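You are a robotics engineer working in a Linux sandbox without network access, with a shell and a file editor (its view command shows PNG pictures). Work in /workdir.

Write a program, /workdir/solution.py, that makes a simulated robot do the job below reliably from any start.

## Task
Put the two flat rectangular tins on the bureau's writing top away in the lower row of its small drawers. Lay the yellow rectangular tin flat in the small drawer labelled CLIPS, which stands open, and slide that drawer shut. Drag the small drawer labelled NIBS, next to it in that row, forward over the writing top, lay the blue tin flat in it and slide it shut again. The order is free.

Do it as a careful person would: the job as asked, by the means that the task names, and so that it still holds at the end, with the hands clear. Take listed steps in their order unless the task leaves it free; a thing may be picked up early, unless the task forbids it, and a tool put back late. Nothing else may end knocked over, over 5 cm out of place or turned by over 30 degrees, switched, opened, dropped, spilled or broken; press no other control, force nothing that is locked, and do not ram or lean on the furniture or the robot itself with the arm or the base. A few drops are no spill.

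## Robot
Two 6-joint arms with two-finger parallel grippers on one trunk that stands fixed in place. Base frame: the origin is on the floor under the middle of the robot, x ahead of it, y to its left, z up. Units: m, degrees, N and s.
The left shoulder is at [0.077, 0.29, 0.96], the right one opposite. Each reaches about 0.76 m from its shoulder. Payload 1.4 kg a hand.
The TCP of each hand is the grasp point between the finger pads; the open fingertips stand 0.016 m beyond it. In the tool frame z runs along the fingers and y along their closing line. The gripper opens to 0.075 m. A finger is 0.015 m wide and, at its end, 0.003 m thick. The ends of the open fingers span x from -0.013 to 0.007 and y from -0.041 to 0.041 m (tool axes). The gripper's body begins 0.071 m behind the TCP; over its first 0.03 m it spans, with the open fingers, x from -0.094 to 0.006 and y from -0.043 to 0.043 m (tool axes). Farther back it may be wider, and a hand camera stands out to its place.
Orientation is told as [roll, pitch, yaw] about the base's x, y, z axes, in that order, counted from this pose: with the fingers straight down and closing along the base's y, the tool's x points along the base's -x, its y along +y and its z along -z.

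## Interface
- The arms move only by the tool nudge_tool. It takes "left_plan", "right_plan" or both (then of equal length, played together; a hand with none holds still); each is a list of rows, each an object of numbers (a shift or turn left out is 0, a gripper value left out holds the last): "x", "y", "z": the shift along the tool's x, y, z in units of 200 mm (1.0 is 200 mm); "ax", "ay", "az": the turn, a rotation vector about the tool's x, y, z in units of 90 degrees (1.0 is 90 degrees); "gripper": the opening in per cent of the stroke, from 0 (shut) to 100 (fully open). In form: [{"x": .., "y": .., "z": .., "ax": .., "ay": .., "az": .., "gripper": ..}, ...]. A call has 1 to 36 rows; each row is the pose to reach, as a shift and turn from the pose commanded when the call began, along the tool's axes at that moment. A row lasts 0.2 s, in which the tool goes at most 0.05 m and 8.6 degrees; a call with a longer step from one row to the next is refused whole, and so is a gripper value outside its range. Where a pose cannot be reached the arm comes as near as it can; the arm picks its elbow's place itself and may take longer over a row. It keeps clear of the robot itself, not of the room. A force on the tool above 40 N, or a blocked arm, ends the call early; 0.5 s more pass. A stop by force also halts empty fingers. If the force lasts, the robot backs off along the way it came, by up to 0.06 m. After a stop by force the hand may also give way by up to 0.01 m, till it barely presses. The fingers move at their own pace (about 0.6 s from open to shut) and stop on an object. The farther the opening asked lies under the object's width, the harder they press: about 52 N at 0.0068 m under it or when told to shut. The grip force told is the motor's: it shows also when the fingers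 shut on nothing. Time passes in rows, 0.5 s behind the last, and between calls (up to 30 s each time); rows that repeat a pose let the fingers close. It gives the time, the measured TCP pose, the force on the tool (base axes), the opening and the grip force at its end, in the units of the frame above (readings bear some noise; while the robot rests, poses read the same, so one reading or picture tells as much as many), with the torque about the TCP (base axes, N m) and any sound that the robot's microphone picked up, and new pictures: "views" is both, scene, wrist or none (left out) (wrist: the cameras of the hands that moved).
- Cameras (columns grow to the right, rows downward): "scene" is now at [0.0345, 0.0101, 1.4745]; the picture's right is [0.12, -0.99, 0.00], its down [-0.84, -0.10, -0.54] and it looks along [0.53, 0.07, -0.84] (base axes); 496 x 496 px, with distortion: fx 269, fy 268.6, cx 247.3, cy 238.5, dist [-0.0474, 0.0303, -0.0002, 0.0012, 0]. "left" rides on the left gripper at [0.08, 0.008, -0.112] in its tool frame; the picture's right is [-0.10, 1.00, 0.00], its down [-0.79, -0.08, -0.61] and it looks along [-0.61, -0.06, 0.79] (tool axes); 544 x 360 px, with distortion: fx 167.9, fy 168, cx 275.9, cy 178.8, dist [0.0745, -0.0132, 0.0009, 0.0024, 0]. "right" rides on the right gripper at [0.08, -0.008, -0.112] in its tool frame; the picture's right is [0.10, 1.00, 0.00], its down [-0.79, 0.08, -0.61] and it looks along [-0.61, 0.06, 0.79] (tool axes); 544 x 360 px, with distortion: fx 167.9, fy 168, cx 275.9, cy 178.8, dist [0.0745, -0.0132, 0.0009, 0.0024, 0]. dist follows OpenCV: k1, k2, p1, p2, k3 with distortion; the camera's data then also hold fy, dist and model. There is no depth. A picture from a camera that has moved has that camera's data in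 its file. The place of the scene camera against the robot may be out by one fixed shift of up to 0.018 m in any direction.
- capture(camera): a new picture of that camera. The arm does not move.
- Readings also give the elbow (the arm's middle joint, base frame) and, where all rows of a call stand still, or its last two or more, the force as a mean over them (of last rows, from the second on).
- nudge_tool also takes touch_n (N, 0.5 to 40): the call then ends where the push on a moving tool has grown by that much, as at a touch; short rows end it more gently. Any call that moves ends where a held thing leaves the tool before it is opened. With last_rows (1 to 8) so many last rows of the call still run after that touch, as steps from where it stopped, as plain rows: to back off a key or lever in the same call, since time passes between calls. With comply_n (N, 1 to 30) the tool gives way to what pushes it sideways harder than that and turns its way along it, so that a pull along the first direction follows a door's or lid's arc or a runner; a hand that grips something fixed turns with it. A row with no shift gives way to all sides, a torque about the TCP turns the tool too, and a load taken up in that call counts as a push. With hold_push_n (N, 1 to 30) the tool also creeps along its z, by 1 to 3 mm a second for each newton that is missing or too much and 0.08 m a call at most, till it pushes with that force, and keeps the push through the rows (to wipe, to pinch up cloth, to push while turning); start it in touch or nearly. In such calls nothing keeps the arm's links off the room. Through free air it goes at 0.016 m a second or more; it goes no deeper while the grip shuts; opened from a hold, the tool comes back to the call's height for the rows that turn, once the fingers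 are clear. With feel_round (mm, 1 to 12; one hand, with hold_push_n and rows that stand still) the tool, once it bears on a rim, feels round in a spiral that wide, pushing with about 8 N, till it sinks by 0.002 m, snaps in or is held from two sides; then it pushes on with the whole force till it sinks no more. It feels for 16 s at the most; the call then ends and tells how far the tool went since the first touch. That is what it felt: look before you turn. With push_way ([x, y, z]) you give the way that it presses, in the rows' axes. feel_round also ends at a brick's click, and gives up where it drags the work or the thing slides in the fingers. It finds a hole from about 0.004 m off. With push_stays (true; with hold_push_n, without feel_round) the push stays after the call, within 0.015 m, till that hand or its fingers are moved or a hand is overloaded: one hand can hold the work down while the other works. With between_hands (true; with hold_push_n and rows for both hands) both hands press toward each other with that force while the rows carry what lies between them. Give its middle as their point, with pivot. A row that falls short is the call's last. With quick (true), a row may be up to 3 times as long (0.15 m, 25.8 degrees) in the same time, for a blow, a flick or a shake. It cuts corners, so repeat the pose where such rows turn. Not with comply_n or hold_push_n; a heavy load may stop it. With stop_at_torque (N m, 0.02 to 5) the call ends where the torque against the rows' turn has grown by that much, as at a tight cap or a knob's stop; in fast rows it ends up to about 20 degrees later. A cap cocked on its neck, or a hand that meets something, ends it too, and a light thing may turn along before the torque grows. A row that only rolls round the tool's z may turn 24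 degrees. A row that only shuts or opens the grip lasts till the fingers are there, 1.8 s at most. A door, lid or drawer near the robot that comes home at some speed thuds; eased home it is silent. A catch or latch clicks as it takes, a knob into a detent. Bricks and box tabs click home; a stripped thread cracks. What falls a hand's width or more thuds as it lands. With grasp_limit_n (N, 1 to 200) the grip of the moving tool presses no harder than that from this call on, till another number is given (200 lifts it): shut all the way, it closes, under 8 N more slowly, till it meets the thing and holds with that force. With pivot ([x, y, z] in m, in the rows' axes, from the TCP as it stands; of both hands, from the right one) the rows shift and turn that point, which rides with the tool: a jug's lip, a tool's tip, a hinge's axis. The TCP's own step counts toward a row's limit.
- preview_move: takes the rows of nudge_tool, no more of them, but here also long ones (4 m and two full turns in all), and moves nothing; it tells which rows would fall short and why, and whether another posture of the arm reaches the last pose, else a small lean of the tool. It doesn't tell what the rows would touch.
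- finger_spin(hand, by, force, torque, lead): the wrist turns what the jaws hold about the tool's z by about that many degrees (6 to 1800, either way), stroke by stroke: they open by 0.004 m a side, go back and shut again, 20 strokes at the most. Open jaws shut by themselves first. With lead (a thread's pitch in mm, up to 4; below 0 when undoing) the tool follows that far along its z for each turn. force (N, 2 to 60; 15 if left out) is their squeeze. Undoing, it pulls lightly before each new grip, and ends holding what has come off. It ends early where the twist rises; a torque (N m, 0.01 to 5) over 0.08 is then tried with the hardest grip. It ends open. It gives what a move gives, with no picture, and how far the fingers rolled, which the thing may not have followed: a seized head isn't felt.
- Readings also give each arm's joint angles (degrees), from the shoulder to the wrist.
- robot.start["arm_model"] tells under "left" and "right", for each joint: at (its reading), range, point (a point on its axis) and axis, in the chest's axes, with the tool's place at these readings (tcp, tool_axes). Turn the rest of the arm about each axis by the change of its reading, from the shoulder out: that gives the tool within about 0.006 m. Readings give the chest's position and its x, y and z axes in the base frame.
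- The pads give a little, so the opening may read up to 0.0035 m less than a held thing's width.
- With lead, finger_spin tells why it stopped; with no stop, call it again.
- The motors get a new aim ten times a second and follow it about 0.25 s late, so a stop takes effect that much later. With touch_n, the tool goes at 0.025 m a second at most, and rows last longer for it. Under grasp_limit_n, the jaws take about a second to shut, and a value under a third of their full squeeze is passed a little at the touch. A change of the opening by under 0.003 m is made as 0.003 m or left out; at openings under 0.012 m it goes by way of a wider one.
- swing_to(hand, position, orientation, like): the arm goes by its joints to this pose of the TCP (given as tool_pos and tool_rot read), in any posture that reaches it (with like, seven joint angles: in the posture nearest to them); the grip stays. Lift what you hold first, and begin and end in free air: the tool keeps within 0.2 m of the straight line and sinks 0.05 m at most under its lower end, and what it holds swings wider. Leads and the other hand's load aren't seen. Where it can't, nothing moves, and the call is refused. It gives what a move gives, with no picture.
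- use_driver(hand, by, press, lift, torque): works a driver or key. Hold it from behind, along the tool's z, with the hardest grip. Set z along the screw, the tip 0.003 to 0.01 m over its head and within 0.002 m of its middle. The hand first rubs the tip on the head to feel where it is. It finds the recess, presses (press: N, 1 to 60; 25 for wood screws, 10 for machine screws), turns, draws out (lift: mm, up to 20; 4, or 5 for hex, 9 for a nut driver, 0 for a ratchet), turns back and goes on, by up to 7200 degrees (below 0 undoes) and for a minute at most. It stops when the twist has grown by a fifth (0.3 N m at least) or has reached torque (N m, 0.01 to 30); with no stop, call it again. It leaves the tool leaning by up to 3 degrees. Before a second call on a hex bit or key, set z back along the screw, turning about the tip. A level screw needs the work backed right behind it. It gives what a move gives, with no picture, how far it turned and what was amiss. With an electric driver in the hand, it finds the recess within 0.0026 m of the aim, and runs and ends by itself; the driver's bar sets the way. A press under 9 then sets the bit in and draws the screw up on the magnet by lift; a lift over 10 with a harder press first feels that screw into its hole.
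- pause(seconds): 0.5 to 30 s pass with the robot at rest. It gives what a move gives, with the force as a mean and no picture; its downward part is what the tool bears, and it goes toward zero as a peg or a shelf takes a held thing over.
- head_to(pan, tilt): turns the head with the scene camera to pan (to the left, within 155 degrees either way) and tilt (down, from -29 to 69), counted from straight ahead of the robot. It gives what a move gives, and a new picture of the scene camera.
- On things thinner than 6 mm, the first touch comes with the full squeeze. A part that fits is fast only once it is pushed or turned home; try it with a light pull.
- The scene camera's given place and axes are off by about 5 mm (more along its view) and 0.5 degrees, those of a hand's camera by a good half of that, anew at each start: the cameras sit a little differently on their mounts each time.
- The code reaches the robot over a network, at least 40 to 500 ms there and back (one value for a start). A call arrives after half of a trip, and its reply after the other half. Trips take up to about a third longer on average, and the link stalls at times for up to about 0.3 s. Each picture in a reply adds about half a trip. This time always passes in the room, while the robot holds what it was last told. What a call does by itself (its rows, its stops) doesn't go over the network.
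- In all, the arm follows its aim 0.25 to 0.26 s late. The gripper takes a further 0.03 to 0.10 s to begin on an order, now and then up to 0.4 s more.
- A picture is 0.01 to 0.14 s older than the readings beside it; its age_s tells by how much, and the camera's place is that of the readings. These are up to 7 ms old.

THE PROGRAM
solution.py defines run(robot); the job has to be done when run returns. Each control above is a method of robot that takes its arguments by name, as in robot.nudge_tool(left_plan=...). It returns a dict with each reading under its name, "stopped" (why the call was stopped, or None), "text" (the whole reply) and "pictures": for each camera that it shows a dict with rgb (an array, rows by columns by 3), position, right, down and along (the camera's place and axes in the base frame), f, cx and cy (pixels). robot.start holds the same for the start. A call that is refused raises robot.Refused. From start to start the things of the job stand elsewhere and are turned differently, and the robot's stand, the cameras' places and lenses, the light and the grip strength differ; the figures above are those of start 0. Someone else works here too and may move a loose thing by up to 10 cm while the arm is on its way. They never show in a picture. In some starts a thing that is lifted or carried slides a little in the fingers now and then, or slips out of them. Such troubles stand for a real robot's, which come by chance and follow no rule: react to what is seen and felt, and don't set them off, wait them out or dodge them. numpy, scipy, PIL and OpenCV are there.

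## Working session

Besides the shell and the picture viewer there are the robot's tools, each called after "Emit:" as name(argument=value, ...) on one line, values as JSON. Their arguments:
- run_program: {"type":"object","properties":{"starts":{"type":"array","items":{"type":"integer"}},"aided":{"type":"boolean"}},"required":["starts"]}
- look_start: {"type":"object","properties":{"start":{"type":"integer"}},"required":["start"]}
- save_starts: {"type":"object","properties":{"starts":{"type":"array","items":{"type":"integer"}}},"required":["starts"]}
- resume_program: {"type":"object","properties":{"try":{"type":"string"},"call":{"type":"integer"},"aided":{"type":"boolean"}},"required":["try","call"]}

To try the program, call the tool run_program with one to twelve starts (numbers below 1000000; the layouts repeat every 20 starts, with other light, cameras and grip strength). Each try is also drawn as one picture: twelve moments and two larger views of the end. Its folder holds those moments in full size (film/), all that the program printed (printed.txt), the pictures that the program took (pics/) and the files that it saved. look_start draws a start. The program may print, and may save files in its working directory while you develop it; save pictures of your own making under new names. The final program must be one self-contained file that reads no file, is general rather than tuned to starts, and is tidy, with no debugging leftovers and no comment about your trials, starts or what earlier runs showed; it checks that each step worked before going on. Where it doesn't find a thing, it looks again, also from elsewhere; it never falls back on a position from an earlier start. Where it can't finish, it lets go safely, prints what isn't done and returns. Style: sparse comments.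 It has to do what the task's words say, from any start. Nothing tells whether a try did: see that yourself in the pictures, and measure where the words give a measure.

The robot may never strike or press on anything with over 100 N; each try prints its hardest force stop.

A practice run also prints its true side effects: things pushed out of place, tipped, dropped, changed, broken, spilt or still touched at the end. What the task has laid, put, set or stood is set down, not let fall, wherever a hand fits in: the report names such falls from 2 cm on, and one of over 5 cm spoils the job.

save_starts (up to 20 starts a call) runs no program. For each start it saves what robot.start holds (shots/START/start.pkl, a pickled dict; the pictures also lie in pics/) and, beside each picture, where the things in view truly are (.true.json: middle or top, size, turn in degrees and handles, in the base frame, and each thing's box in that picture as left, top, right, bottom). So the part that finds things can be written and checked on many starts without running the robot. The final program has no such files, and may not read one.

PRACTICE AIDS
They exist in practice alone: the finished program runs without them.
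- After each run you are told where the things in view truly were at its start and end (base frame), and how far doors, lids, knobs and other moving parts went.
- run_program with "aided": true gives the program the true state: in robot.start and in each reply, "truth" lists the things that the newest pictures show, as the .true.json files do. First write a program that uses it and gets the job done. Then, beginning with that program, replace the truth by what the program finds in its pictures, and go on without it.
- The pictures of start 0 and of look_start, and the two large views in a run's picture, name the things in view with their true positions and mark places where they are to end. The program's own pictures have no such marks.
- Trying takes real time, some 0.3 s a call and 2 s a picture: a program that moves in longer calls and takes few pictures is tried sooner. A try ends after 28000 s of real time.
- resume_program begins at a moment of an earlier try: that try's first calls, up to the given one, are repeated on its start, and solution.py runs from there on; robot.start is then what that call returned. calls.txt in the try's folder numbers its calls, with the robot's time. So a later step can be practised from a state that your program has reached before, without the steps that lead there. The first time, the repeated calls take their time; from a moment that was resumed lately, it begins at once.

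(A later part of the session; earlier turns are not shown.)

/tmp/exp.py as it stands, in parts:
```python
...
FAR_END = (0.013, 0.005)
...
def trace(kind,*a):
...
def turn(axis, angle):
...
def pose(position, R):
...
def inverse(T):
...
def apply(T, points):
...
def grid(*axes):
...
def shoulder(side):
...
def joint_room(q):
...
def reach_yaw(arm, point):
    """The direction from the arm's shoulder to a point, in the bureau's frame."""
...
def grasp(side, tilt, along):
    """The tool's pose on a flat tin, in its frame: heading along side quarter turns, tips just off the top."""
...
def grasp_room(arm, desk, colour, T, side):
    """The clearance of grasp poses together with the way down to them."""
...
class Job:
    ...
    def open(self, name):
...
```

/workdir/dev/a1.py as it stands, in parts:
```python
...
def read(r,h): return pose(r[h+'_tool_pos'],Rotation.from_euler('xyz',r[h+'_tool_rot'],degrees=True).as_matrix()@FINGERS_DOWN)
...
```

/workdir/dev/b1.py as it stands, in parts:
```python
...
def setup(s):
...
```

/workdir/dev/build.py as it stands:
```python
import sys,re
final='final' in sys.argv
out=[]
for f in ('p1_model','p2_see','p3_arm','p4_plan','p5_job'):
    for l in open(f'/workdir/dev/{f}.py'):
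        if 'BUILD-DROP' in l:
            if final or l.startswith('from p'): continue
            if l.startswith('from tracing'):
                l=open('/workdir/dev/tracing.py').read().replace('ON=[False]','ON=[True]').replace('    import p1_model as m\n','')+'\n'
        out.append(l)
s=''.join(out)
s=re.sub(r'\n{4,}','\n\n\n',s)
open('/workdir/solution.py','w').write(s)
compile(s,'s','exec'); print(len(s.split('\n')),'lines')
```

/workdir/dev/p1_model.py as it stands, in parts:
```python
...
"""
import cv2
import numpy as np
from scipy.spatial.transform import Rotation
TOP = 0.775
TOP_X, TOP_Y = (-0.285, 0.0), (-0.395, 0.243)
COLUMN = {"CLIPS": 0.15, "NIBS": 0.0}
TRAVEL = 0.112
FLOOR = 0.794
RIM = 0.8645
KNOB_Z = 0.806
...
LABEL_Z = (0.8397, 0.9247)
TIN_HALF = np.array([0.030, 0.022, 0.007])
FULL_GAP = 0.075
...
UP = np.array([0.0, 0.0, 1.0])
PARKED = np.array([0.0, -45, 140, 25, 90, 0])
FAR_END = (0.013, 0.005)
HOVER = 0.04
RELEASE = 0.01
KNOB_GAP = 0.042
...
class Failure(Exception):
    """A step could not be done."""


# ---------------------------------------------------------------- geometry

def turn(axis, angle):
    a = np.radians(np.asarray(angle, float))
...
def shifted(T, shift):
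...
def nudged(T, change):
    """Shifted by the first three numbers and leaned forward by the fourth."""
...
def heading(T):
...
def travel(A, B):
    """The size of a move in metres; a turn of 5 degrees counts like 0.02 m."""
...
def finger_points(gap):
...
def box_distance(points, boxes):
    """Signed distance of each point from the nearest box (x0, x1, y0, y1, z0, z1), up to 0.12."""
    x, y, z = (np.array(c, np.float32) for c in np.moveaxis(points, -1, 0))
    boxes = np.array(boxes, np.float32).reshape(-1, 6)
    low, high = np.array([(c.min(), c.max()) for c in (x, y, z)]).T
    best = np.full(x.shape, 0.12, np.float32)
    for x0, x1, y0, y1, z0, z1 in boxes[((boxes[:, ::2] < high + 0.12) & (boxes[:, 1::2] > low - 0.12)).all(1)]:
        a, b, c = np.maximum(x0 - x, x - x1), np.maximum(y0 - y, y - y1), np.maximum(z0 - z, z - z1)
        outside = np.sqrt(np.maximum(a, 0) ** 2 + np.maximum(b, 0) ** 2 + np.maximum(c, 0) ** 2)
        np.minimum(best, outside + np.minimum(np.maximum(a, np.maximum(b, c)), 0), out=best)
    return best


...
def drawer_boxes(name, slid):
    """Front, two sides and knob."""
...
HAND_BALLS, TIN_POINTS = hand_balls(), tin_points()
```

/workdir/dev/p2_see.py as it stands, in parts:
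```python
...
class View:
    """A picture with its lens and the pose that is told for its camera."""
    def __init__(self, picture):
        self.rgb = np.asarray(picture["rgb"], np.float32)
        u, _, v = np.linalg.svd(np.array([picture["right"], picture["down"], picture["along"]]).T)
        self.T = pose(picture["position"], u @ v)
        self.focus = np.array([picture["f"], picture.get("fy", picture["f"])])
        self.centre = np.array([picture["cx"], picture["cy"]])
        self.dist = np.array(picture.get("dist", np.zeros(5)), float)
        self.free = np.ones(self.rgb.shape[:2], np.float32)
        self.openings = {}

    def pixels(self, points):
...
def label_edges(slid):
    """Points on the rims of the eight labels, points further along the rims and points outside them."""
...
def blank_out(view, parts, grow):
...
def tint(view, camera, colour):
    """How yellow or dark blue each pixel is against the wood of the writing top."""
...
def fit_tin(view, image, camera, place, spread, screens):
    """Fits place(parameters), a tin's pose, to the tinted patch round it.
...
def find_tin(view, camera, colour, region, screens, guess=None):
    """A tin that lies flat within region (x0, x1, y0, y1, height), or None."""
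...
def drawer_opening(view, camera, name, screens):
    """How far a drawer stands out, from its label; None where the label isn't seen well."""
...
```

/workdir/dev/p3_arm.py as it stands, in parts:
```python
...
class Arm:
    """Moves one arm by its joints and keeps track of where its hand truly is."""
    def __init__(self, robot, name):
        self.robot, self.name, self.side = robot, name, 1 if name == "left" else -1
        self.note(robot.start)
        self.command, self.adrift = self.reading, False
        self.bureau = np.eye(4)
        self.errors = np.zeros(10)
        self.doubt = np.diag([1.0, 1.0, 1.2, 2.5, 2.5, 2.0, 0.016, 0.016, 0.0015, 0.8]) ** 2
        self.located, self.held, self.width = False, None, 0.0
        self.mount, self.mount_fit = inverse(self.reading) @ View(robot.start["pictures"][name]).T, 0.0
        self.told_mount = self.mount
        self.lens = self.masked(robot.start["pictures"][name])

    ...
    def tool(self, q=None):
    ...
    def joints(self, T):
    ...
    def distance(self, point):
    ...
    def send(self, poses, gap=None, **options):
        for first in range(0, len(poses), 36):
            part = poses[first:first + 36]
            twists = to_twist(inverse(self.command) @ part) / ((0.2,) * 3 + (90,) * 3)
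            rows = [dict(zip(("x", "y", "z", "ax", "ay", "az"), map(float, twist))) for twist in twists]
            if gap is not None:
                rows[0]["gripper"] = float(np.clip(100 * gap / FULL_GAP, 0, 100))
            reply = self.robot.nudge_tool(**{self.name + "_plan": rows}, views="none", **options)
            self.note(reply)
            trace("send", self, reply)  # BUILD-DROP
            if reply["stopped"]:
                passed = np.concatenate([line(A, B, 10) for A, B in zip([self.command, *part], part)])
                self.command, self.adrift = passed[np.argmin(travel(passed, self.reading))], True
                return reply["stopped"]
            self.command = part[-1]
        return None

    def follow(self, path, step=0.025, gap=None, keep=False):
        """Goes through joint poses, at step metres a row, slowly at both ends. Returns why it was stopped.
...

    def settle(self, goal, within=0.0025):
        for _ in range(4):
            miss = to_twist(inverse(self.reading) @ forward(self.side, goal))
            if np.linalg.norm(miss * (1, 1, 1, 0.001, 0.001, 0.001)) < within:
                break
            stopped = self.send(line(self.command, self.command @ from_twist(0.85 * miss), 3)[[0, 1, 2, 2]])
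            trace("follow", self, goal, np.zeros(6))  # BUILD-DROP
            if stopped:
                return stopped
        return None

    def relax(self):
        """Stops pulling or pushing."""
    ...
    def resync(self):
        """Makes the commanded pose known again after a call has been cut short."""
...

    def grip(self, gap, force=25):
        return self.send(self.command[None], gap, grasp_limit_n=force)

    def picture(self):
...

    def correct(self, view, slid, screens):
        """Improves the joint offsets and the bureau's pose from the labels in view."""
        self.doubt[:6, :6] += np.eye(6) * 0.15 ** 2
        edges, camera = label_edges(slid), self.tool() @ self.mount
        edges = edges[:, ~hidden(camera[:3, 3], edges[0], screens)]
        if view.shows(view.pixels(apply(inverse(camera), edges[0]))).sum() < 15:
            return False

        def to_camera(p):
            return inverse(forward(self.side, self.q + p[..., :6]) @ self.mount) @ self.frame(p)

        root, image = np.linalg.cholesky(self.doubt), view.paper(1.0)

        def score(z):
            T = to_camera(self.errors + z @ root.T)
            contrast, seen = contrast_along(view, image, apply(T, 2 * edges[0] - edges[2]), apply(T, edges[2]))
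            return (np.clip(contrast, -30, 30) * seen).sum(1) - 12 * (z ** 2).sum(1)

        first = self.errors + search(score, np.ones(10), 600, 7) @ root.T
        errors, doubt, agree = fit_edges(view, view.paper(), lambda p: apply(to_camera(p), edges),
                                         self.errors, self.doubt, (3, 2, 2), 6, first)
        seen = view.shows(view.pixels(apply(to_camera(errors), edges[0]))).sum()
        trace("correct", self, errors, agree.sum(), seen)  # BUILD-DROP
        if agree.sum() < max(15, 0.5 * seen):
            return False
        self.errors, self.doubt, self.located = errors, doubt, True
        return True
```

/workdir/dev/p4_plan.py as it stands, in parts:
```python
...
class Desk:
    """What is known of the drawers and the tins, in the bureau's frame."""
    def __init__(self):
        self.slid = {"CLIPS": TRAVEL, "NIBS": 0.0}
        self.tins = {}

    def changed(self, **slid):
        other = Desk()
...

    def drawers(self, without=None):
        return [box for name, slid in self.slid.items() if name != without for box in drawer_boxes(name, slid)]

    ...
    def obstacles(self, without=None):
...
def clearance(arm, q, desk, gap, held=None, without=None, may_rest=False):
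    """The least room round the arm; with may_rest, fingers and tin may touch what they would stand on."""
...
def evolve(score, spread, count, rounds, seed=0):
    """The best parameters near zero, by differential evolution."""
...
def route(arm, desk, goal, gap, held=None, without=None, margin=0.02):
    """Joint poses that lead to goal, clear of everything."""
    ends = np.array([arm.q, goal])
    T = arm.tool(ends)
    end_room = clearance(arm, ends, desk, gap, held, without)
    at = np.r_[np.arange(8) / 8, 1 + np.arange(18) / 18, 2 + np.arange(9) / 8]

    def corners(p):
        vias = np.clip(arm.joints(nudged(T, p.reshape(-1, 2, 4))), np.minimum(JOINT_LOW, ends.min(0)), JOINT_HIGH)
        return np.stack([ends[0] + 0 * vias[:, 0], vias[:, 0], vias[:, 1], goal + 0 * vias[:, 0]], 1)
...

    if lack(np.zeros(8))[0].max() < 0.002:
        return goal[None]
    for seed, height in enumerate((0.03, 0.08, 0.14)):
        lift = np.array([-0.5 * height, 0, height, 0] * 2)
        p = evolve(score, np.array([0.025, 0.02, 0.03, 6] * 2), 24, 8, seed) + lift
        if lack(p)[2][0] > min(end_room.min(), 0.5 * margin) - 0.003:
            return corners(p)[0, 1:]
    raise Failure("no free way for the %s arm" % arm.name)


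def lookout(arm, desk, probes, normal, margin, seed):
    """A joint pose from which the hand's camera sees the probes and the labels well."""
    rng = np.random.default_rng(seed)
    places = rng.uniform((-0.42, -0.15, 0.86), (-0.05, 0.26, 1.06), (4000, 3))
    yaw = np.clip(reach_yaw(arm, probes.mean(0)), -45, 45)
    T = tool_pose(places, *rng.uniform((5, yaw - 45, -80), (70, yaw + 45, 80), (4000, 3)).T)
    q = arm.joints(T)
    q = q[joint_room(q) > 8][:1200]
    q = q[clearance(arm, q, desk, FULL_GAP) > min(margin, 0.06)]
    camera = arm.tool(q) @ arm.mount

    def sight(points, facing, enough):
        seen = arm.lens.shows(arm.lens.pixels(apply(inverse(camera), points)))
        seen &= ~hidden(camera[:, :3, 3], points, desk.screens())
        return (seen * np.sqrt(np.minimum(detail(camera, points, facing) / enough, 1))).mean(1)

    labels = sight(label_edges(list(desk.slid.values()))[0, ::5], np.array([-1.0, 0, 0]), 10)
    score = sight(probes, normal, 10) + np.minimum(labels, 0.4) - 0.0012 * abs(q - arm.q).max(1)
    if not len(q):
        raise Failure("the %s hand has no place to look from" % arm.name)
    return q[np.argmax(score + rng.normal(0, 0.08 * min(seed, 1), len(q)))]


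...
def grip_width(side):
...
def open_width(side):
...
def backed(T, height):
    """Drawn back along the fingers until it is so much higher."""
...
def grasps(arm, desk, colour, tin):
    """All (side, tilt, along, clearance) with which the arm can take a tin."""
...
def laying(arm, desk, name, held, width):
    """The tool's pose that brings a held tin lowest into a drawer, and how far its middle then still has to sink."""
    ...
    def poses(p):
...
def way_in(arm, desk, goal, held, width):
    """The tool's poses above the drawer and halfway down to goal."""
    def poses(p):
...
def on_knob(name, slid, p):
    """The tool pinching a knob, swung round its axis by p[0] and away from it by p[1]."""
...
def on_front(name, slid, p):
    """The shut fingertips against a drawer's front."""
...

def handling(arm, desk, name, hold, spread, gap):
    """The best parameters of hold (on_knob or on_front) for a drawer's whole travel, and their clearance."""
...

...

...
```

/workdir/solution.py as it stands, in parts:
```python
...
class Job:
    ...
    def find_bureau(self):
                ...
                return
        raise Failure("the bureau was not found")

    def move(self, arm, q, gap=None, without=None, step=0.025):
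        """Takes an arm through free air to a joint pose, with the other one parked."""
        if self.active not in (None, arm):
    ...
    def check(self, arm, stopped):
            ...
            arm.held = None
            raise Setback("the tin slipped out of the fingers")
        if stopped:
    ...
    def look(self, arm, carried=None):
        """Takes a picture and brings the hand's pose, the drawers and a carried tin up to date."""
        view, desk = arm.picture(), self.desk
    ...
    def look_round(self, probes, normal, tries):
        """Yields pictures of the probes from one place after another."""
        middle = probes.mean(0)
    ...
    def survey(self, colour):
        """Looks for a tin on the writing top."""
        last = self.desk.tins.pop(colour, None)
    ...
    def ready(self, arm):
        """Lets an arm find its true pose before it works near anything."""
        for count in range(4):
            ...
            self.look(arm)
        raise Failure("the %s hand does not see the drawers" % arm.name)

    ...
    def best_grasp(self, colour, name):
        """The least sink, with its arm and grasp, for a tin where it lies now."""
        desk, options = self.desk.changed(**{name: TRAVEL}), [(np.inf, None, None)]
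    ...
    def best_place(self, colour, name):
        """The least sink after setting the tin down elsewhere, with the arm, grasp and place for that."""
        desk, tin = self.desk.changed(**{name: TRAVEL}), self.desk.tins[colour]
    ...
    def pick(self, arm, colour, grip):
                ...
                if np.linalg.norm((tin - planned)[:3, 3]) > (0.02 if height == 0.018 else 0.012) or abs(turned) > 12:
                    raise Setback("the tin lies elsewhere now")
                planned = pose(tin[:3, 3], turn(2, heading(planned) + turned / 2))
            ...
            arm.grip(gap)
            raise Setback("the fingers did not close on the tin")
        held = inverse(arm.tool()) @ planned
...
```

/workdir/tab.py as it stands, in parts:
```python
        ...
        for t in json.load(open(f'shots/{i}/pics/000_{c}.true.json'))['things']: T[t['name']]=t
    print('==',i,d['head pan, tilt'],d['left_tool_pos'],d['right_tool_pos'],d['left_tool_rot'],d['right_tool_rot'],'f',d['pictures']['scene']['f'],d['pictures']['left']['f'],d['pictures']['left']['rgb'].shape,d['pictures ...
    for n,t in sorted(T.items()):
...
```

```bash
cd /workdir/dev && cat > e2.py <<'E'
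from b1 import *
A,d=setup(19); a=A[1]; tin=d.tins['yellow']
print(apply(inverse(a.bureau),shoulder(-1)[None])*1000,reach_yaw(a,tin[:3,3]))
for side in range(4):
    for dy in(-15,0,15):
        tilt,along=grid(np.arange(5,65,5.),FAR_END[side%2]-np.array([0,.01,.02,.028]))
        T=tin@pose(np.zeros(3),turn(2,dy))@grasp(side,tilt,along); q=a.joints(T); ok=joint_room(q)>2
        r=grasp_room(a,d,'yellow',T,side); i=r.argmax(); print(side,dy,'reach',ok.sum(),'best room %.1f'%(r[i]*1000),tilt[i],along[i],q[i])
E
python3 e2.py
```

```text
[[-165. -476.  960.]] 90.09037181703313
0 -15 reach 0 best room -1000.0 5.0 0.013 [-4.2 83.  13.8 82.9 95.  85.8]
0 0 reach 0 best room -1000.0 5.0 0.013 [-4.  83.1 13.8 81.5 94.7 70.9]
0 15 reach 0 best room -1000.0 5.0 0.013 [-3.5 83.2 13.8 80.3 94.2 56.4]
1 -15 reach 24 best room -4.2 50.0 -0.023 [ 0.1 54.2 81.8 -6.  90.1  0.1]
1 0 reach 23 best room -8.1 40.0 0.005 [ -1.8  70.4  43.   27.8  79.3 -13. ]
1 15 reach 20 best room -8.9 50.0 -0.015 [ -6.5  60.8  67.1   8.3  62.9 -25.4]
2 -15 reach 0 best room -1000.0 5.0 0.013 [  4.4  83.   13.8  82.9  85.  -85.6]
2 0 reach 0 best room -1000.0 5.0 0.013 [   4.4   82.8   13.8   84.3   85.1 -100.7]
2 15 reach 0 best room -1000.0 5.0 0.013 [   4.    82.7   13.8   85.7   85.5 -116.1]
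3 -15 reach 0 best room -1000.0 5.0 0.005 [   0.1   82.6   13.8   88.7   90.  -179.9]
3 0 reach 0 best room -1000.0 5.0 0.005 [ -0.9  82.6  13.8  88.5  91.4 164.2]
3 15 reach 0 best room -1000.0 5.0 0.005 [ -1.8  82.6  13.8  87.9  92.6 148.3]
```

```bash
cd /workdir/dev && python3 - <<'E'
s=open('p1_model.py').read()
s=s.replace('''    """A step could not be done."""
''','''    """A step could not be done."""


class Setback(Failure):
    """A step went wrong in a way that a fresh look and another try may mend."""
''')
s=s.replace('COLUMN = {"CLIPS": 0.15, "NIBS": 0.0}\n','DRAWER_OF = {"yellow": "CLIPS", "blue": "NIBS"}\nCOLUMN = {"CLIPS": 0.15, "NIBS": 0.0}\n')
open('p1_model.py','w').write(s)

s=open('p3_arm.py').read()
s=s.replace('''    def correct(self, view, slid, screens):
        """Improves the joint offsets and the bureau's pose from the labels in view."""
        self.doubt[:6, :6] += np.eye(6) * 0.15 ** 2
        edges, camera = label_edges(slid), self.tool() @ self.mount
''','''    def correct(self, view, edges, screens):
        """Improves the joint offsets and the bureau's pose from the edges of the labels in view."""
        self.doubt[:6, :6] += np.eye(6) * 0.15 ** 2
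        camera = self.tool() @ self.mount
''')
s=s.replace("def grip(self, gap, force=25):","def grip(self, gap, force=30):")
open('p3_arm.py','w').write(s)

s=open('p4_plan.py').read()
s=s.replace('''        self.tins = {}

    def changed''','''        self.unsure = set()
        self.tins = {}

    def changed''')
s=s.replace('''    def drawers(self, without=None):''','''    def labels(self):
        """The edges of the labels whose places are known."""
        edges = label_edges(list(self.slid.values())).reshape(3, 8, -1, 3)
        return np.delete(edges, [i for i, name in enumerate(self.slid) if name in self.unsure], 1).reshape(3, -1, 3)

    def drawers(self, without=None):''')
s=s.replace("label_edges(list(desk.slid.values()))[0, ::5]","desk.labels()[0, ::5]")
s=s.replace('''    raise Failure("no free way for the %s arm" % arm.name)''','''    return None''')
s=s.replace('''"""Joint poses that lead to goal, clear of everything."""''','''"""Joint poses that lead to goal, clear of everything, or None."""''')
s=s.replace('''    q = q[clearance(arm, q, desk, FULL_GAP) > min(margin, 0.06)]
''','''    q = q[clearance(arm, q, desk, FULL_GAP) > margin]
    if not len(q):
        raise Failure("the %s hand has no place to look from" % arm.name)
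''')
s=s.replace('''    if not len(q):
        raise Failure("the %s hand has no place to look from" % arm.name)
    return q[np.argmax''','''    return q[np.argmax''')
a=s.index('def handling(')
s=s[:a]+'''def handling(arm, desk, name, hold, inmost):
    """The best parameters of hold (on_knob or on_front) for a drawer's travel out from inmost, their clearance and worth."""
    spread, gap = ((35, 10, 4), KNOB_GAP) if hold is on_knob else ((0.04, 0.01, 10, 20, 25), 0)

    def room(p):
        result = 1.0
        for slid in np.linspace(inmost, TRAVEL + 0.025, 5):
            T = hold(name, slid, p)
            result = np.minimum(result, clearance(arm, arm.joints(T), desk, gap, without=name))
            parts = drawer_boxes(name, slid)[:1] if hold is on_knob else drawer_boxes(name, slid)[3:]
            tips = box_distance(apply(T, finger_points(gap)), parts).min(-1)
            result = np.minimum(result, tips + 0.008 * (hold is on_knob))
        return result

    def score(p):
        T = hold(name, inmost, p)
        ease = np.minimum(joint_room(arm.joints(T)), 20)
        return np.minimum(room(p), 0.015) + 0.0003 * ease + 0.015 * T[..., 0, 2]

    p = evolve(score, np.array(spread, float), 36, 16)
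    return p, float(room(p)), float(score(p))


def sweep(name, p):
    """Boxes round all that passes low over the writing top when a drawer is pulled out by its knob."""
    T = on_knob(name, 0, p)
    middles = apply(T, np.vstack([finger_points(KNOB_GAP), HAND_BALLS[0]]))
    radii = np.append(np.zeros(len(middles) - len(HAND_BALLS[1])), HAND_BALLS[1])
    low = middles[:, 2] - radii < TOP + 0.024
    boxes = [(x - r - TRAVEL - 0.03, x + r, y - r, y + r, TOP, RIM) for (x, y, _), r in zip(middles[low], radii[low])]
    return boxes + [(-TRAVEL - 0.03, 0, COLUMN[name] - 0.075, COLUMN[name] + 0.075, TOP, RIM)]
'''
open('p4_plan.py','w').write(s)
E
cat > p5_job.py <<'E'
from p4_plan import *  # BUILD-DROP


# ---------------------------------------------------------------- the job

class Job:
    def __init__(self, robot):
        self.robot = robot
        self.arms = [Arm(robot, "left"), Arm(robot, "right")]
        self.desk = Desk()
        self.active = None
        self.loose = list(DRAWER_OF)
        self.left_open = list(COLUMN)
        self.taken = None
        self.missed = None
        self.sinks = {}
        self.looks = 0

    # ------------------------------------------------------------ moving and looking

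    def find_bureau(self):
        for arm in self.arms:
            arm.follow([PARKED])
        pan = self.robot.start["head pan, tilt"][0]
        nearer = self.arms[0 if pan > 0 else 1]
        for count, swing in enumerate((0, 0, 0, -40, 40, -80, 80, -130, 130)):
            if count == 1:
                nearer.follow([PARKED + (60, 0, 0, 0, 0, 0)])
            reply = self.robot.head_to(pan=float(np.clip(pan + swing, -150, 150)), tilt=35.0 if count == 2 else 48.0)
            bureau, labels = find_bureau(View(reply["pictures"]["scene"]))
            trace("bureau", bureau[:2, 3] * 1000, round(heading(bureau), 1), labels)  # BUILD-DROP
            if labels >= 4:
                for arm in self.arms:
                    arm.bureau = bureau
                self.active = nearer if count else None
                return
        raise Failure("the bureau was not found")

    def move(self, arm, q, gap=None, without=None, step=0.025):
        """Takes an arm through free air to a joint pose, with the other one parked."""
        if self.active not in (None, arm):
            self.move(self.active, PARKED, FULL_GAP)
        self.active = arm
        later = gap is not None and gap > arm.gap + 0.002 and clearance(arm, arm.q, self.desk, gap) < 0.008
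        width, margin = arm.gap if later else max(gap or 0, arm.gap), 0.02 if arm.located else 0.04
        for count in range(4):
            goal = lookout(arm, self.desk, TOP_PROBES[0], UP, 0.05, count) if count else q
            path = route(arm, self.desk, goal, width, arm.held, without, margin)
            if path is not None and count:
                trace("  detour")  # BUILD-DROP
                self.check(arm, arm.follow(path, step))
                path = route(arm, self.desk, q, width, arm.held, without, margin)
            if path is not None:
                self.check(arm, arm.follow(path, step, None if later else gap))
                if later:
                    arm.grip(gap)
                return
        raise Setback("no free way for the %s arm" % arm.name)

    def reach(self, arm, T, step=0.01, within=0.0025):
        """Takes the tool straight to a pose nearby."""
        self.check(arm, arm.follow([arm.joints(T)], step))
        self.check(arm, arm.settle(arm.joints(T), within))

    def check(self, arm, stopped):
        if arm.held is not None:
            if stopped:
                arm.grip(0)
            if abs(arm.gap - arm.width) > 0.007:
                arm.held = None
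                raise Setback("the tin slipped out of the fingers")
        if stopped:
            raise Setback(stopped)

    def look(self, arm):
        """Takes a picture and brings the hand's pose, the drawers and a carried tin up to date."""
        view, desk = arm.picture(), self.desk
        if arm.held is not None:
            self.see_held(arm, view, self.taken[0])
        if arm.correct(view, desk.labels(), desk.screens()):
            for name in COLUMN:
                slid = drawer_opening(view, arm.tool() @ arm.mount, name, desk.screens(name))
                if slid is not None:
                    trace("  " + name, round(slid * 1000, 1))  # BUILD-DROP
                    desk.slid[name] = float(np.clip(slid, 0, TRAVEL))
                    desk.unsure.discard(name)
        trace("look", arm, desk)  # BUILD-DROP
        return view

    def see_held(self, arm, view, colour):
        """Notes where a carried tin is if it has plainly slid in the fingers."""
        tip = pose((0, 0, 0.01), np.eye(3))

        def held(p):
            return nudged(tip, p) @ inverse(tip) @ arm.held

        camera, screens = arm.tool() @ arm.mount, self.desk.screens()
        image, fits = tint(view, camera, colour), []
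        for spread in ((0.0005, 0.0005, 0.0005, 0.5), (0.005, 0.001, 0.005, 15)):
            fits.append(fit_tin(view, image, camera, lambda p: arm.tool() @ held(p), np.array(spread), screens))
        (_, seen, stayed, _), (p, _, slid, _) = fits
        trace("  held", p * (1000, 1000, 1000, 1), round(seen, 2), round(stayed, 2), round(slid, 2))  # BUILD-DROP
        if seen > 0.6 and slid > max(stayed + 0.2, 0.75):
            arm.held = held(p)
        blank_out(view, [apply(inverse(arm.mount) @ arm.held, TIN_POINTS)], 5)

    def spot(self, arm, view, colour):
        region = (*TOP_X, *TOP_Y, TOP)
        tin = find_tin(view, arm.tool() @ arm.mount, colour, region, self.desk.screens(), self.desk.tins.get(colour))
        trace("  spot", colour, None if tin is None else (tin[:2, 3] * 1000, round(heading(tin), 1)))  # BUILD-DROP
        if tin is not None:
            self.desk.tins[colour] = tin
        return tin

    def look_round(self, probes, normal, tries, only=None):
        """Yields pictures of the probes from one place after another."""
        middle = probes.mean(0)
        arms = sorted(self.arms, key=lambda arm: arm.distance(middle) - 0.08 * (arm is self.active))
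        arms = [only] if only else [arm for arm in arms if arm is arms[0] or arm.distance(middle) < 0.72]
        for count in range(tries):
            arm = arms[count // 2 % len(arms)]
            self.looks += 1
            margin = 0.03 if arm.located else 0.06
            self.move(arm, lookout(arm, self.desk, probes, normal, margin, self.looks * (count > 0)), FULL_GAP)
            arm.resync()
            view = self.look(arm)
            if arm.located:
                yield arm, view

    def survey(self, colour):
        """Looks for a tin on the writing top."""
        self.desk.tins.pop(colour, None)
        for probes, tries in zip(TOP_PROBES, (2, 4)):
            for arm, view in self.look_round(probes, UP, tries):
                for other in self.loose:
                    self.spot(arm, view, other)
                if colour in self.desk.tins:
                    return True
        return False

    def ready(self, arm):
        """Lets an arm find its true pose before it works near anything."""
        if not arm.located and not any(self.look_round(TOP_PROBES[0], UP, 4, arm)):
            raise Failure("the %s hand does not see the drawers" % arm.name)

    def measure(self, name):
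        """How far a drawer stands out."""
        y, z = grid(COLUMN[name] + np.linspace(-0.045, 0.045, 5), LABEL_Z[0] + np.array([-0.01, 0.01]))
        views = self.look_round(np.c_[0 * y - self.desk.slid[name] - 0.003, y, z], np.array([-1.0, 0, 0]), 5)
        while name in self.desk.unsure:
            if next(views, None) is None:
                raise Failure("the label of the %s drawer is not seen" % name)
        return self.desk.slid[name]

    def in_drawer(self, colour):
        name = DRAWER_OF[colour]
        if self.measure(name) < 0.06:
            return False
        x, y = grid(np.linspace(-0.07, -0.01, 5), COLUMN[name] + np.linspace(-0.035, 0.035, 5))
        region = (-0.095, 0.03, COLUMN[name] - 0.062, COLUMN[name] + 0.062, FLOOR)
        for arm, view in self.look_round(np.c_[x, y, 0 * x + FLOOR + 0.014], UP, 4):
            tin = find_tin(view, arm.tool() @ arm.mount, colour, region, self.desk.screens())
            trace("  inside", None if tin is None else tin[:3, 3] * 1000)  # BUILD-DROP
            if tin is not None:
                return True
        return False

    # ------------------------------------------------------------ choosing grasps

    def sink(self, arm, name, side, tilt, along):
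        """How far the middle of a tin held that way has still to sink when its end meets the drawer's floor."""
        key = arm.name, name, side % 2, tilt, round(along, 4)
        if arm.distance((-0.05, COLUMN[name], FLOOR)) > 0.74:
            return np.inf
        if key not in self.sinks:
            bare = self.desk.changed(**{name: TRAVEL})
            bare.tins = {}
            sink = laying(arm, bare, name, inverse(grasp(side, tilt, along)), grip_width(side))[1]
            self.sinks[key] = sink if sink < MOST_SINK else np.inf
        return self.sinks[key]

    def best_grasp(self, colour):
        """The least sink, with its arm and grasp, for a tin where it lies now."""
        name = DRAWER_OF[colour]
        desk, options = self.desk.changed(**{name: TRAVEL}), [(np.inf, None, None)]
        for arm in self.arms:
            found = grasps(arm, desk, colour, desk.tins[colour])
            for side in range(4):
                own = sorted((-along, tilt) for s, tilt, along, _ in found if s == side and 10 <= tilt <= 40)
                own = [(side, tilt, -along) for along, tilt in own if along == own[0][0]]
                for grip in {own[0], own[len(own) // 2], own[-1]} if own else ():
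                    options.append((self.sink(arm, name, *grip) + 0.003 * (side % 2), arm, grip))
        return min(options, key=lambda option: option[0])

    def best_place(self, colour, keep_free):
        """The least sink after setting the tin down elsewhere, with the arm, grasp and place for that."""
        name = DRAWER_OF[colour]
        desk, tin = self.desk.changed(**{name: TRAVEL}), self.desk.tins[colour]
        x, y, yaw = grid(np.arange(-0.245, -0.16, 0.015), np.arange(-0.11, 0.2, 0.025), np.arange(-180, 180, 15.0))
        places = pose(np.c_[x, y, 0 * x + TOP + TIN_HALF[2]], turn(2, yaw))
        corners = apply(places, TIN_POINTS)
        free = box_distance(corners, desk.obstacles(colour)).min(1) > 0.025
        free &= box_distance(corners, keep_free).min(1) > 0.015
        places = places[free & (corners[..., 0].min(1) > TOP_X[0] + 0.012) & (corners[..., 1].max(1) < TOP_Y[1] - 0.025)]
        value = np.full(len(places), np.inf)
        for arm in self.arms:
            for tilt in (10.0, 15.0, 20.0, 25.0, 30.0):
                sink = self.sink(arm, name, 0, tilt, FAR_END[0])
                for side in (0, 2):
                    better = np.flatnonzero(value > sink)
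                    T = places[better] @ grasp(side, tilt, FAR_END[0])
                    # The place has to do also if the tin ends up a little off.
                    easy = joint_room(arm.joints(T)) > 14
                    value[better[easy][grasp_room(arm, desk, colour, T[easy], side) > 0.012]] = sink
        places, value = places[value < 1], value[value < 1]
        options = [(np.inf, np.inf, None, None, None)]
        for arm in self.arms if len(places) else ():
            found = grasps(arm, self.desk, colour, tin)
            for side in range(4):
                own = sorted((0.0001 * tilt + 0.15 * abs(along + 0.005) - 0.5 * min(room, 0.012), tilt, along)
                             for s, tilt, along, room in found if s == side)
                for cost, tilt, along in own[:1] + own[4::8]:
                    fits = grasp_room(arm, self.desk, colour, places @ grasp(side, tilt, along), side) > 0.008
                    cost += 0.004 * (side % 2) + 0.002 * (arm is not self.active)
                    total = np.where(fits, value + cost + 0.01 * travel(tin, places), np.inf)
                    best = np.argmin(total)
                    if fits[best]:
                        options.append((total[best], value[best], arm, (side, tilt, along), places[best]))
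        return min(options, key=lambda option: option[0])[1:]

    def best_hold(self, name, hold, inmost, desk):
        """The arm and the parameters for pulling or pushing a drawer."""
        arms = [arm for arm in self.arms if arm.distance((-0.02 - inmost, COLUMN[name], KNOB_Z)) < 0.77]
        options = [(*handling(arm, desk, name, hold, inmost), arm) for arm in arms]
        trace("hold", [(o[0], round(o[1] * 1000, 1), o[3].name) for o in options])  # BUILD-DROP
        options = [option for option in options if option[1] > 0.0005]
        if not options:
            raise Failure("the %s drawer is out of reach" % name)
        p, _, _, arm = max(options, key=lambda option: option[2] + 0.002 * (option[3] is self.active))
        return arm, p

    # ------------------------------------------------------------ tins

    def pick(self, arm, colour, grip):
        self.ready(arm)
        planned, gap = self.desk.tins[colour], open_width(grip[0])
        self.move(arm, arm.joints(backed(planned @ grasp(*grip), HOVER)), gap, colour)
        try:
            planned = self.aim(arm, colour, planned, 0.02, True)
            self.reach(arm, backed(planned @ grasp(*grip), 0.018), within=0.004)
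            planned = self.aim(arm, colour, planned, 0.012)
            self.reach(arm, planned @ grasp(*grip))
            planned = self.aim(arm, colour, planned, 0.012)
            self.check(arm, arm.settle(arm.joints(planned @ grasp(*grip)), 0.005))
            arm.grip(0)
            arm.width = grip_width(grip[0]) - 0.001
            trace("  gripped", arm.gap)  # BUILD-DROP
            if abs(arm.gap - arm.width) > 0.004:
                raise Setback("the fingers did not close on the tin")
        except Setback:
            arm.grip(gap)
            arm.follow([arm.joints(backed(arm.tool(), 0.025))], 0.012)
            raise
        held = inverse(arm.tool()) @ planned
        arm.held = inverse(grasp(*grip))
        arm.held[[0, 2], 3] = held[[0, 2], 3]
        self.taken = colour, grip, planned
        del self.desk.tins[colour]
        self.check(arm, arm.follow([arm.joints(backed(arm.tool(), 0.022))], 0.01))
        self.look(arm)

    def aim(self, arm, colour, planned, leeway, first=False):
        """The pose of the tin that is about to be taken, after another look at it."""
        tin = self.spot(arm, self.look(arm), colour)
        if tin is None:
            # A tin that has been found again where it was missed before is just hard to see from here.
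            if first and (self.missed is None or np.linalg.norm((self.missed - planned)[:3, 3]) > 0.008):
                self.missed = self.desk.tins.pop(colour)
                raise Setback("the tin is not seen where it lay")
            return planned
        turned = (heading(tin) - heading(planned) + 90) % 180 - 90
        if np.linalg.norm((tin - planned)[:3, 3]) > leeway or abs(turned) > 14:
            raise Setback("the tin lies elsewhere now")
        return pose(tin[:3, 3], turn(2, heading(planned) + turned / 2))

    def set_down(self, arm, place):
        colour, grip, _ = self.taken
        T = place @ grasp(*grip)
        self.move(arm, arm.joints(backed(T, 0.022)), step=0.02)
        self.look(arm)
        up = (T @ arm.held)[:3, 2]
        lean = np.clip(np.degrees(np.arctan2(np.cross(up, UP) @ T[:3, 1], up[2])), -15, 15)
        T = nudged(T, np.array([0, 0, 0, -lean]))
        lowest = apply(T, np.vstack([apply(arm.held, TIN_POINTS), finger_points(arm.width)]))[:, 2].min()
        T = shifted(T, (TOP - 0.001 - lowest) * UP)
        self.reach(arm, T, 0.008, 0.006)
        self.desk.tins[colour] = place
        arm.held = None
        arm.grip(open_width(grip[0]))
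        self.check(arm, arm.follow([arm.joints(backed(T, HOVER))], 0.012))
        self.spot(arm, self.look(arm), colour)

    def lay(self, arm, name):
        """Lowers the carried tin into a drawer and lets go of it there."""
        planned = None
        for _ in range(5):
            if planned is not arm.held:
                planned = arm.held
                goal, sink = laying(arm, self.desk, name, planned, arm.width)
                trace("laying", goal[:3, 3] * 1000, round(sink * 1000, 1))  # BUILD-DROP
                if sink > MOST_SINK + 0.004:
                    break
                above, middle = way_in(arm, self.desk, goal, planned, arm.width)
                self.move(arm, arm.joints(above), step=0.02)
                self.look(arm)
                continue
            try:
                self.check(arm, arm.settle(arm.joints(above), 0.004))
                self.reach(arm, middle, 0.008, 0.004)
                self.look(arm)
                self.check(arm, arm.settle(arm.joints(middle), 0.003))
                self.check(arm, arm.follow([arm.joints(goal)], 0.008))
                if not 0.0 > (arm.tool() - goal)[2, 3] - 0.003:
                    self.check(arm, arm.settle(arm.joints(goal), 0.003, 1))
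                miss = (arm.tool() - goal)[:3, 3]
                trace("release", miss * 1000, (arm.tool() @ arm.held)[:3, 3] * 1000)  # BUILD-DROP
                if miss[2] < 0.012 and np.linalg.norm(miss[:2]) < 0.012:
                    arm.held = None
                    arm.grip(arm.gap + RELEASE)
                    return
            finally:
                arm.follow(arm.joints(np.stack([middle, above]))[int(arm.tool()[2, 3] > middle[2, 3]):], 0.012)
            self.check(arm, None)
            self.look(arm)
        raise Setback("the tin cannot be brought down in the drawer")

    # ------------------------------------------------------------ drawers

    def slide(self, arm, name, poses, start, end, gripping=False):
        """Moves a drawer with the tool, in stages that make up for the arm's give, and eases it to the end."""
        self.desk.unsure.add(name)
        last = end + np.clip(start - end, -0.016, 0.016)
        stages = np.linspace(start, last, 1 + int(np.ceil(abs(last - start) / 0.026)))[1:]
        try:
            for count, slid in enumerate([*stages, end]):
                stopped = arm.follow([arm.joints(poses(slid))], 0.002 if slid == end else 0.008, keep=count > 0)
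                if gripping and arm.gap < 0.007:
                    raise Setback("the knob slipped out of the fingers")
                self.check(arm, stopped)
        finally:
            slid = float(np.clip(poses(0)[0, 3] - arm.tool()[0, 3], 0, TRAVEL))
            self.desk.slid[name] = slid if gripping else min(slid, self.desk.slid[name])
            arm.relax()

    def pull(self, arm, name, p):
        self.ready(arm)
        T = on_knob(name, self.desk.slid[name], p)
        self.move(arm, arm.joints(shifted(T, -0.04 * T[:3, 2])), KNOB_GAP)
        try:
            for back in (0.02, 0):
                self.look(arm)
                T = on_knob(name, self.desk.slid[name], p)
                self.reach(arm, shifted(T, -back * T[:3, 2]), 0.008, 0.004 if back else 0.0025)
            arm.grip(0, 45)
            trace("  knob", arm.gap)  # BUILD-DROP
            if not 0.007 < arm.gap < 0.026:
                raise Setback("the fingers did not close on the knob")
            self.slide(arm, name, lambda slid: on_knob(name, slid, p), self.desk.slid[name], TRAVEL + 0.004, True)
        finally:
            arm.grip(KNOB_GAP, 45)
            arm.follow([arm.joints(shifted(arm.tool(), -0.035 * arm.tool()[:3, 2]))], 0.012)
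        self.look(arm)

    def push(self, name, end):
        arm, p = self.best_hold(name, on_front, max(end, 0), self.desk)
        self.ready(arm)
        self.move(arm, arm.joints(on_front(name, self.desk.slid[name] + 0.022, p)), 0.0)
        self.look(arm)
        try:
            self.slide(arm, name, lambda slid: on_front(name, slid, p), self.desk.slid[name] + 0.022, end)
        finally:
            arm.follow([arm.joints(on_front(name, self.desk.slid[name] + 0.035, p))], 0.012)
        self.look(arm)

    def shut(self, name):
        for count in range(5):
            with suppress(Setback):
                if self.measure(name) < 0.002:
                    self.left_open.remove(name)
                    return
                if count < 4:
                    self.push(name, -0.003 - 0.002 * count)
        raise Failure("the %s drawer does not shut" % name)

    # ------------------------------------------------------------ the whole

    def put_away(self, colour):
        """Gets a tin into its drawer step by step, starting afresh after each setback."""
        name, moves, pulls, laid = DRAWER_OF[colour], 0, 0, False
        self.desk.tins.pop(colour, None)
        for _ in range(20):
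            try:
                self.put_back()
                if laid and self.in_drawer(colour):
                    return
                if colour not in self.desk.tins and not self.survey(colour):
                    if self.in_drawer(colour):
                        return
                    raise Failure("the %s tin is not seen" % colour)
                laid, slid = False, self.measure(name)
                is_open, keep_free = slid > TRAVEL - (0.004 if pulls < 2 else 0.01), []
                if not is_open:
                    bare = self.desk.changed()
                    del bare.tins[colour]
                    puller, hold = self.best_hold(name, on_knob, slid, bare)
                    keep_free = sweep(name, hold)
                blocks = box_distance(apply(self.desk.tins[colour], TIN_POINTS), keep_free).min() < 0.005
                sink, arm, grip = self.best_grasp(colour)
                trace("direct", colour, round(sink * 1000, 1), arm and arm.name, grip, blocks)  # BUILD-DROP
                if blocks or sink > (0.018 if moves < 2 else MOST_SINK):
                    better, mover, first_grip, place = self.best_place(colour, keep_free)
                    trace("staged", round(better * 1000, 1), mover and mover.name, first_grip, place is not None and (place[:2, 3] * 1000, round(heading(place))))  # BUILD-DROP
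                    if better < (np.inf if blocks else sink - 0.003):
                        self.pick(mover, colour, first_grip)
                        self.set_down(mover, place)
                        moves += 1
                        continue
                if arm is None or sink == np.inf:
                    if slid < 0.05:
                        raise Failure("the %s tin cannot be taken where it lies" % colour)
                    # The open drawer keeps the hand from the tin.
                    self.push(name, 0.04)
                elif not is_open:
                    pulls += 1
                    self.pull(puller, name, hold)
                else:
                    self.pick(arm, colour, grip)
                    self.lay(arm, name)
                    laid = True
            except Setback as setback:  # BUILD-DROP
                trace("SETBACK", setback)  # BUILD-DROP
            except Setback:
                continue
        raise Failure("the %s tin went wrong too often" % colour)

    def put_back(self):
        if self.active is not None and self.active.held is not None:
            self.set_down(self.active, self.taken[2])

    def attempt(self, step, *arguments):
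        try:
            step(*arguments)
        except (Failure, self.robot.Refused) as failure:
            trace("FAILURE", failure)  # BUILD-DROP
            print("Trouble:", failure)
            return False
        return True

    def withdraw(self):
        """Frees the hand that has worked last and takes it away from the bureau."""
        arm = self.active
        if arm is None:
            return
        if not any(self.attempt(self.put_back) for _ in range(2)) and arm.held is not None:
            tin = apply(arm.tool() @ arm.held, TIN_POINTS)
            arm.follow([arm.joints(shifted(arm.tool(), (TOP - tin[:, 2].min()) * UP))], 0.008)
            arm.held = None
            arm.grip(arm.gap + RELEASE)
        any(self.attempt(self.move, arm, PARKED, FULL_GAP) for _ in range(3))

    def run(self):
        if self.attempt(self.find_bureau):
            # What fails at first may work once the other tin is out of the way.
            for colour in 2 * list(DRAWER_OF):
                if colour in self.loose and self.attempt(self.put_away, colour):
                    self.loose.remove(colour)
                    self.desk.tins.pop(colour, None)
                if colour not in self.loose and DRAWER_OF[colour] in self.left_open:
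                    self.attempt(self.shut, DRAWER_OF[colour])
            self.withdraw()
        for colour, name in DRAWER_OF.items():
            if colour in self.loose:
                print("Not done: the %s tin is not seen lying in the %s drawer." % (colour, name))
            if name in self.left_open and (self.desk.slid[name] > 0.002 or name in self.desk.unsure):
                print("Not done: the %s drawer is not shut." % name)


def run(robot):
    Job(robot).run()
E
python3 - <<'E'
s=open('p1_model.py').read()
s=s.replace("import cv2\n","from contextlib import suppress\n\nimport cv2\n")
s=s.replace("HOVER = 0.04\n","MOST_SINK = 0.038\nHOVER = 0.04\n")
s+='''TOP_PROBES = [np.c_[tuple(grid(np.linspace(*x, 6), np.linspace(*y, 6), [TOP + 0.01]))]
              for x, y in (((-0.26, -0.14), (-0.08, 0.22)), ((-0.27, -0.01), (-0.2, 0.23)))]
'''
s=s.replace('''    boxes = np.array(boxes, np.float32).reshape(-1, 6)
    low, high = np.array([(c.min(), c.max()) for c in (x, y, z)]).T
''','''    boxes = np.array(boxes, np.float32).reshape(-1, 6)
    low, high = np.array([(c.min(initial=9), c.max(initial=-9)) for c in (x, y, z)]).T
''')
open('p1_model.py','w').write(s)
s=open('p3_arm.py').read()
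s=s.replace('''    def settle(self, goal, within=0.0025):
        for _ in range(4):''','''    def settle(self, goal, within, tries=3):
        for _ in range(tries):''')
open('p3_arm.py','w').write(s)
s=open('p2_see.py').read()
s=s.replace("        self.openings = {}\n","")
open('p2_see.py','w').write(s)
s=open('p5_job.py').read()
s=s.replace("if not 0.0 > (arm.tool() - goal)[2, 3] - 0.003:","if (arm.tool() - goal)[2, 3] > 0.003:")
open('p5_job.py','w').write(s)
E
python3 build.py
cat > tr.sh <<'E'
cut -c1-220 /workdir/runs/$1/trace.txt | grep -v "found\|    fit" | sed 's/np.float64//g; s/array//g; s/ \+/ /g; s/ q \[[^]]*\] dq \[[^]]*\] [-+0]*//; s/ gap .*//; s/\[ /[/g; s/moves tip by //; s/000000000000[0-9]*//g'
E
cat > key.sh <<'E'
for r in "$@"; do echo "== $r"; sh /workdir/dev/tr.sh $r | grep "^direct\|^staged\|SETBACK\|FAILURE\|STOP\|TEXT\|^release\|inside\|^hold\|detour\|^laying\|knob" | cut -c1-170; done
E
```

```text
1478 lines
```

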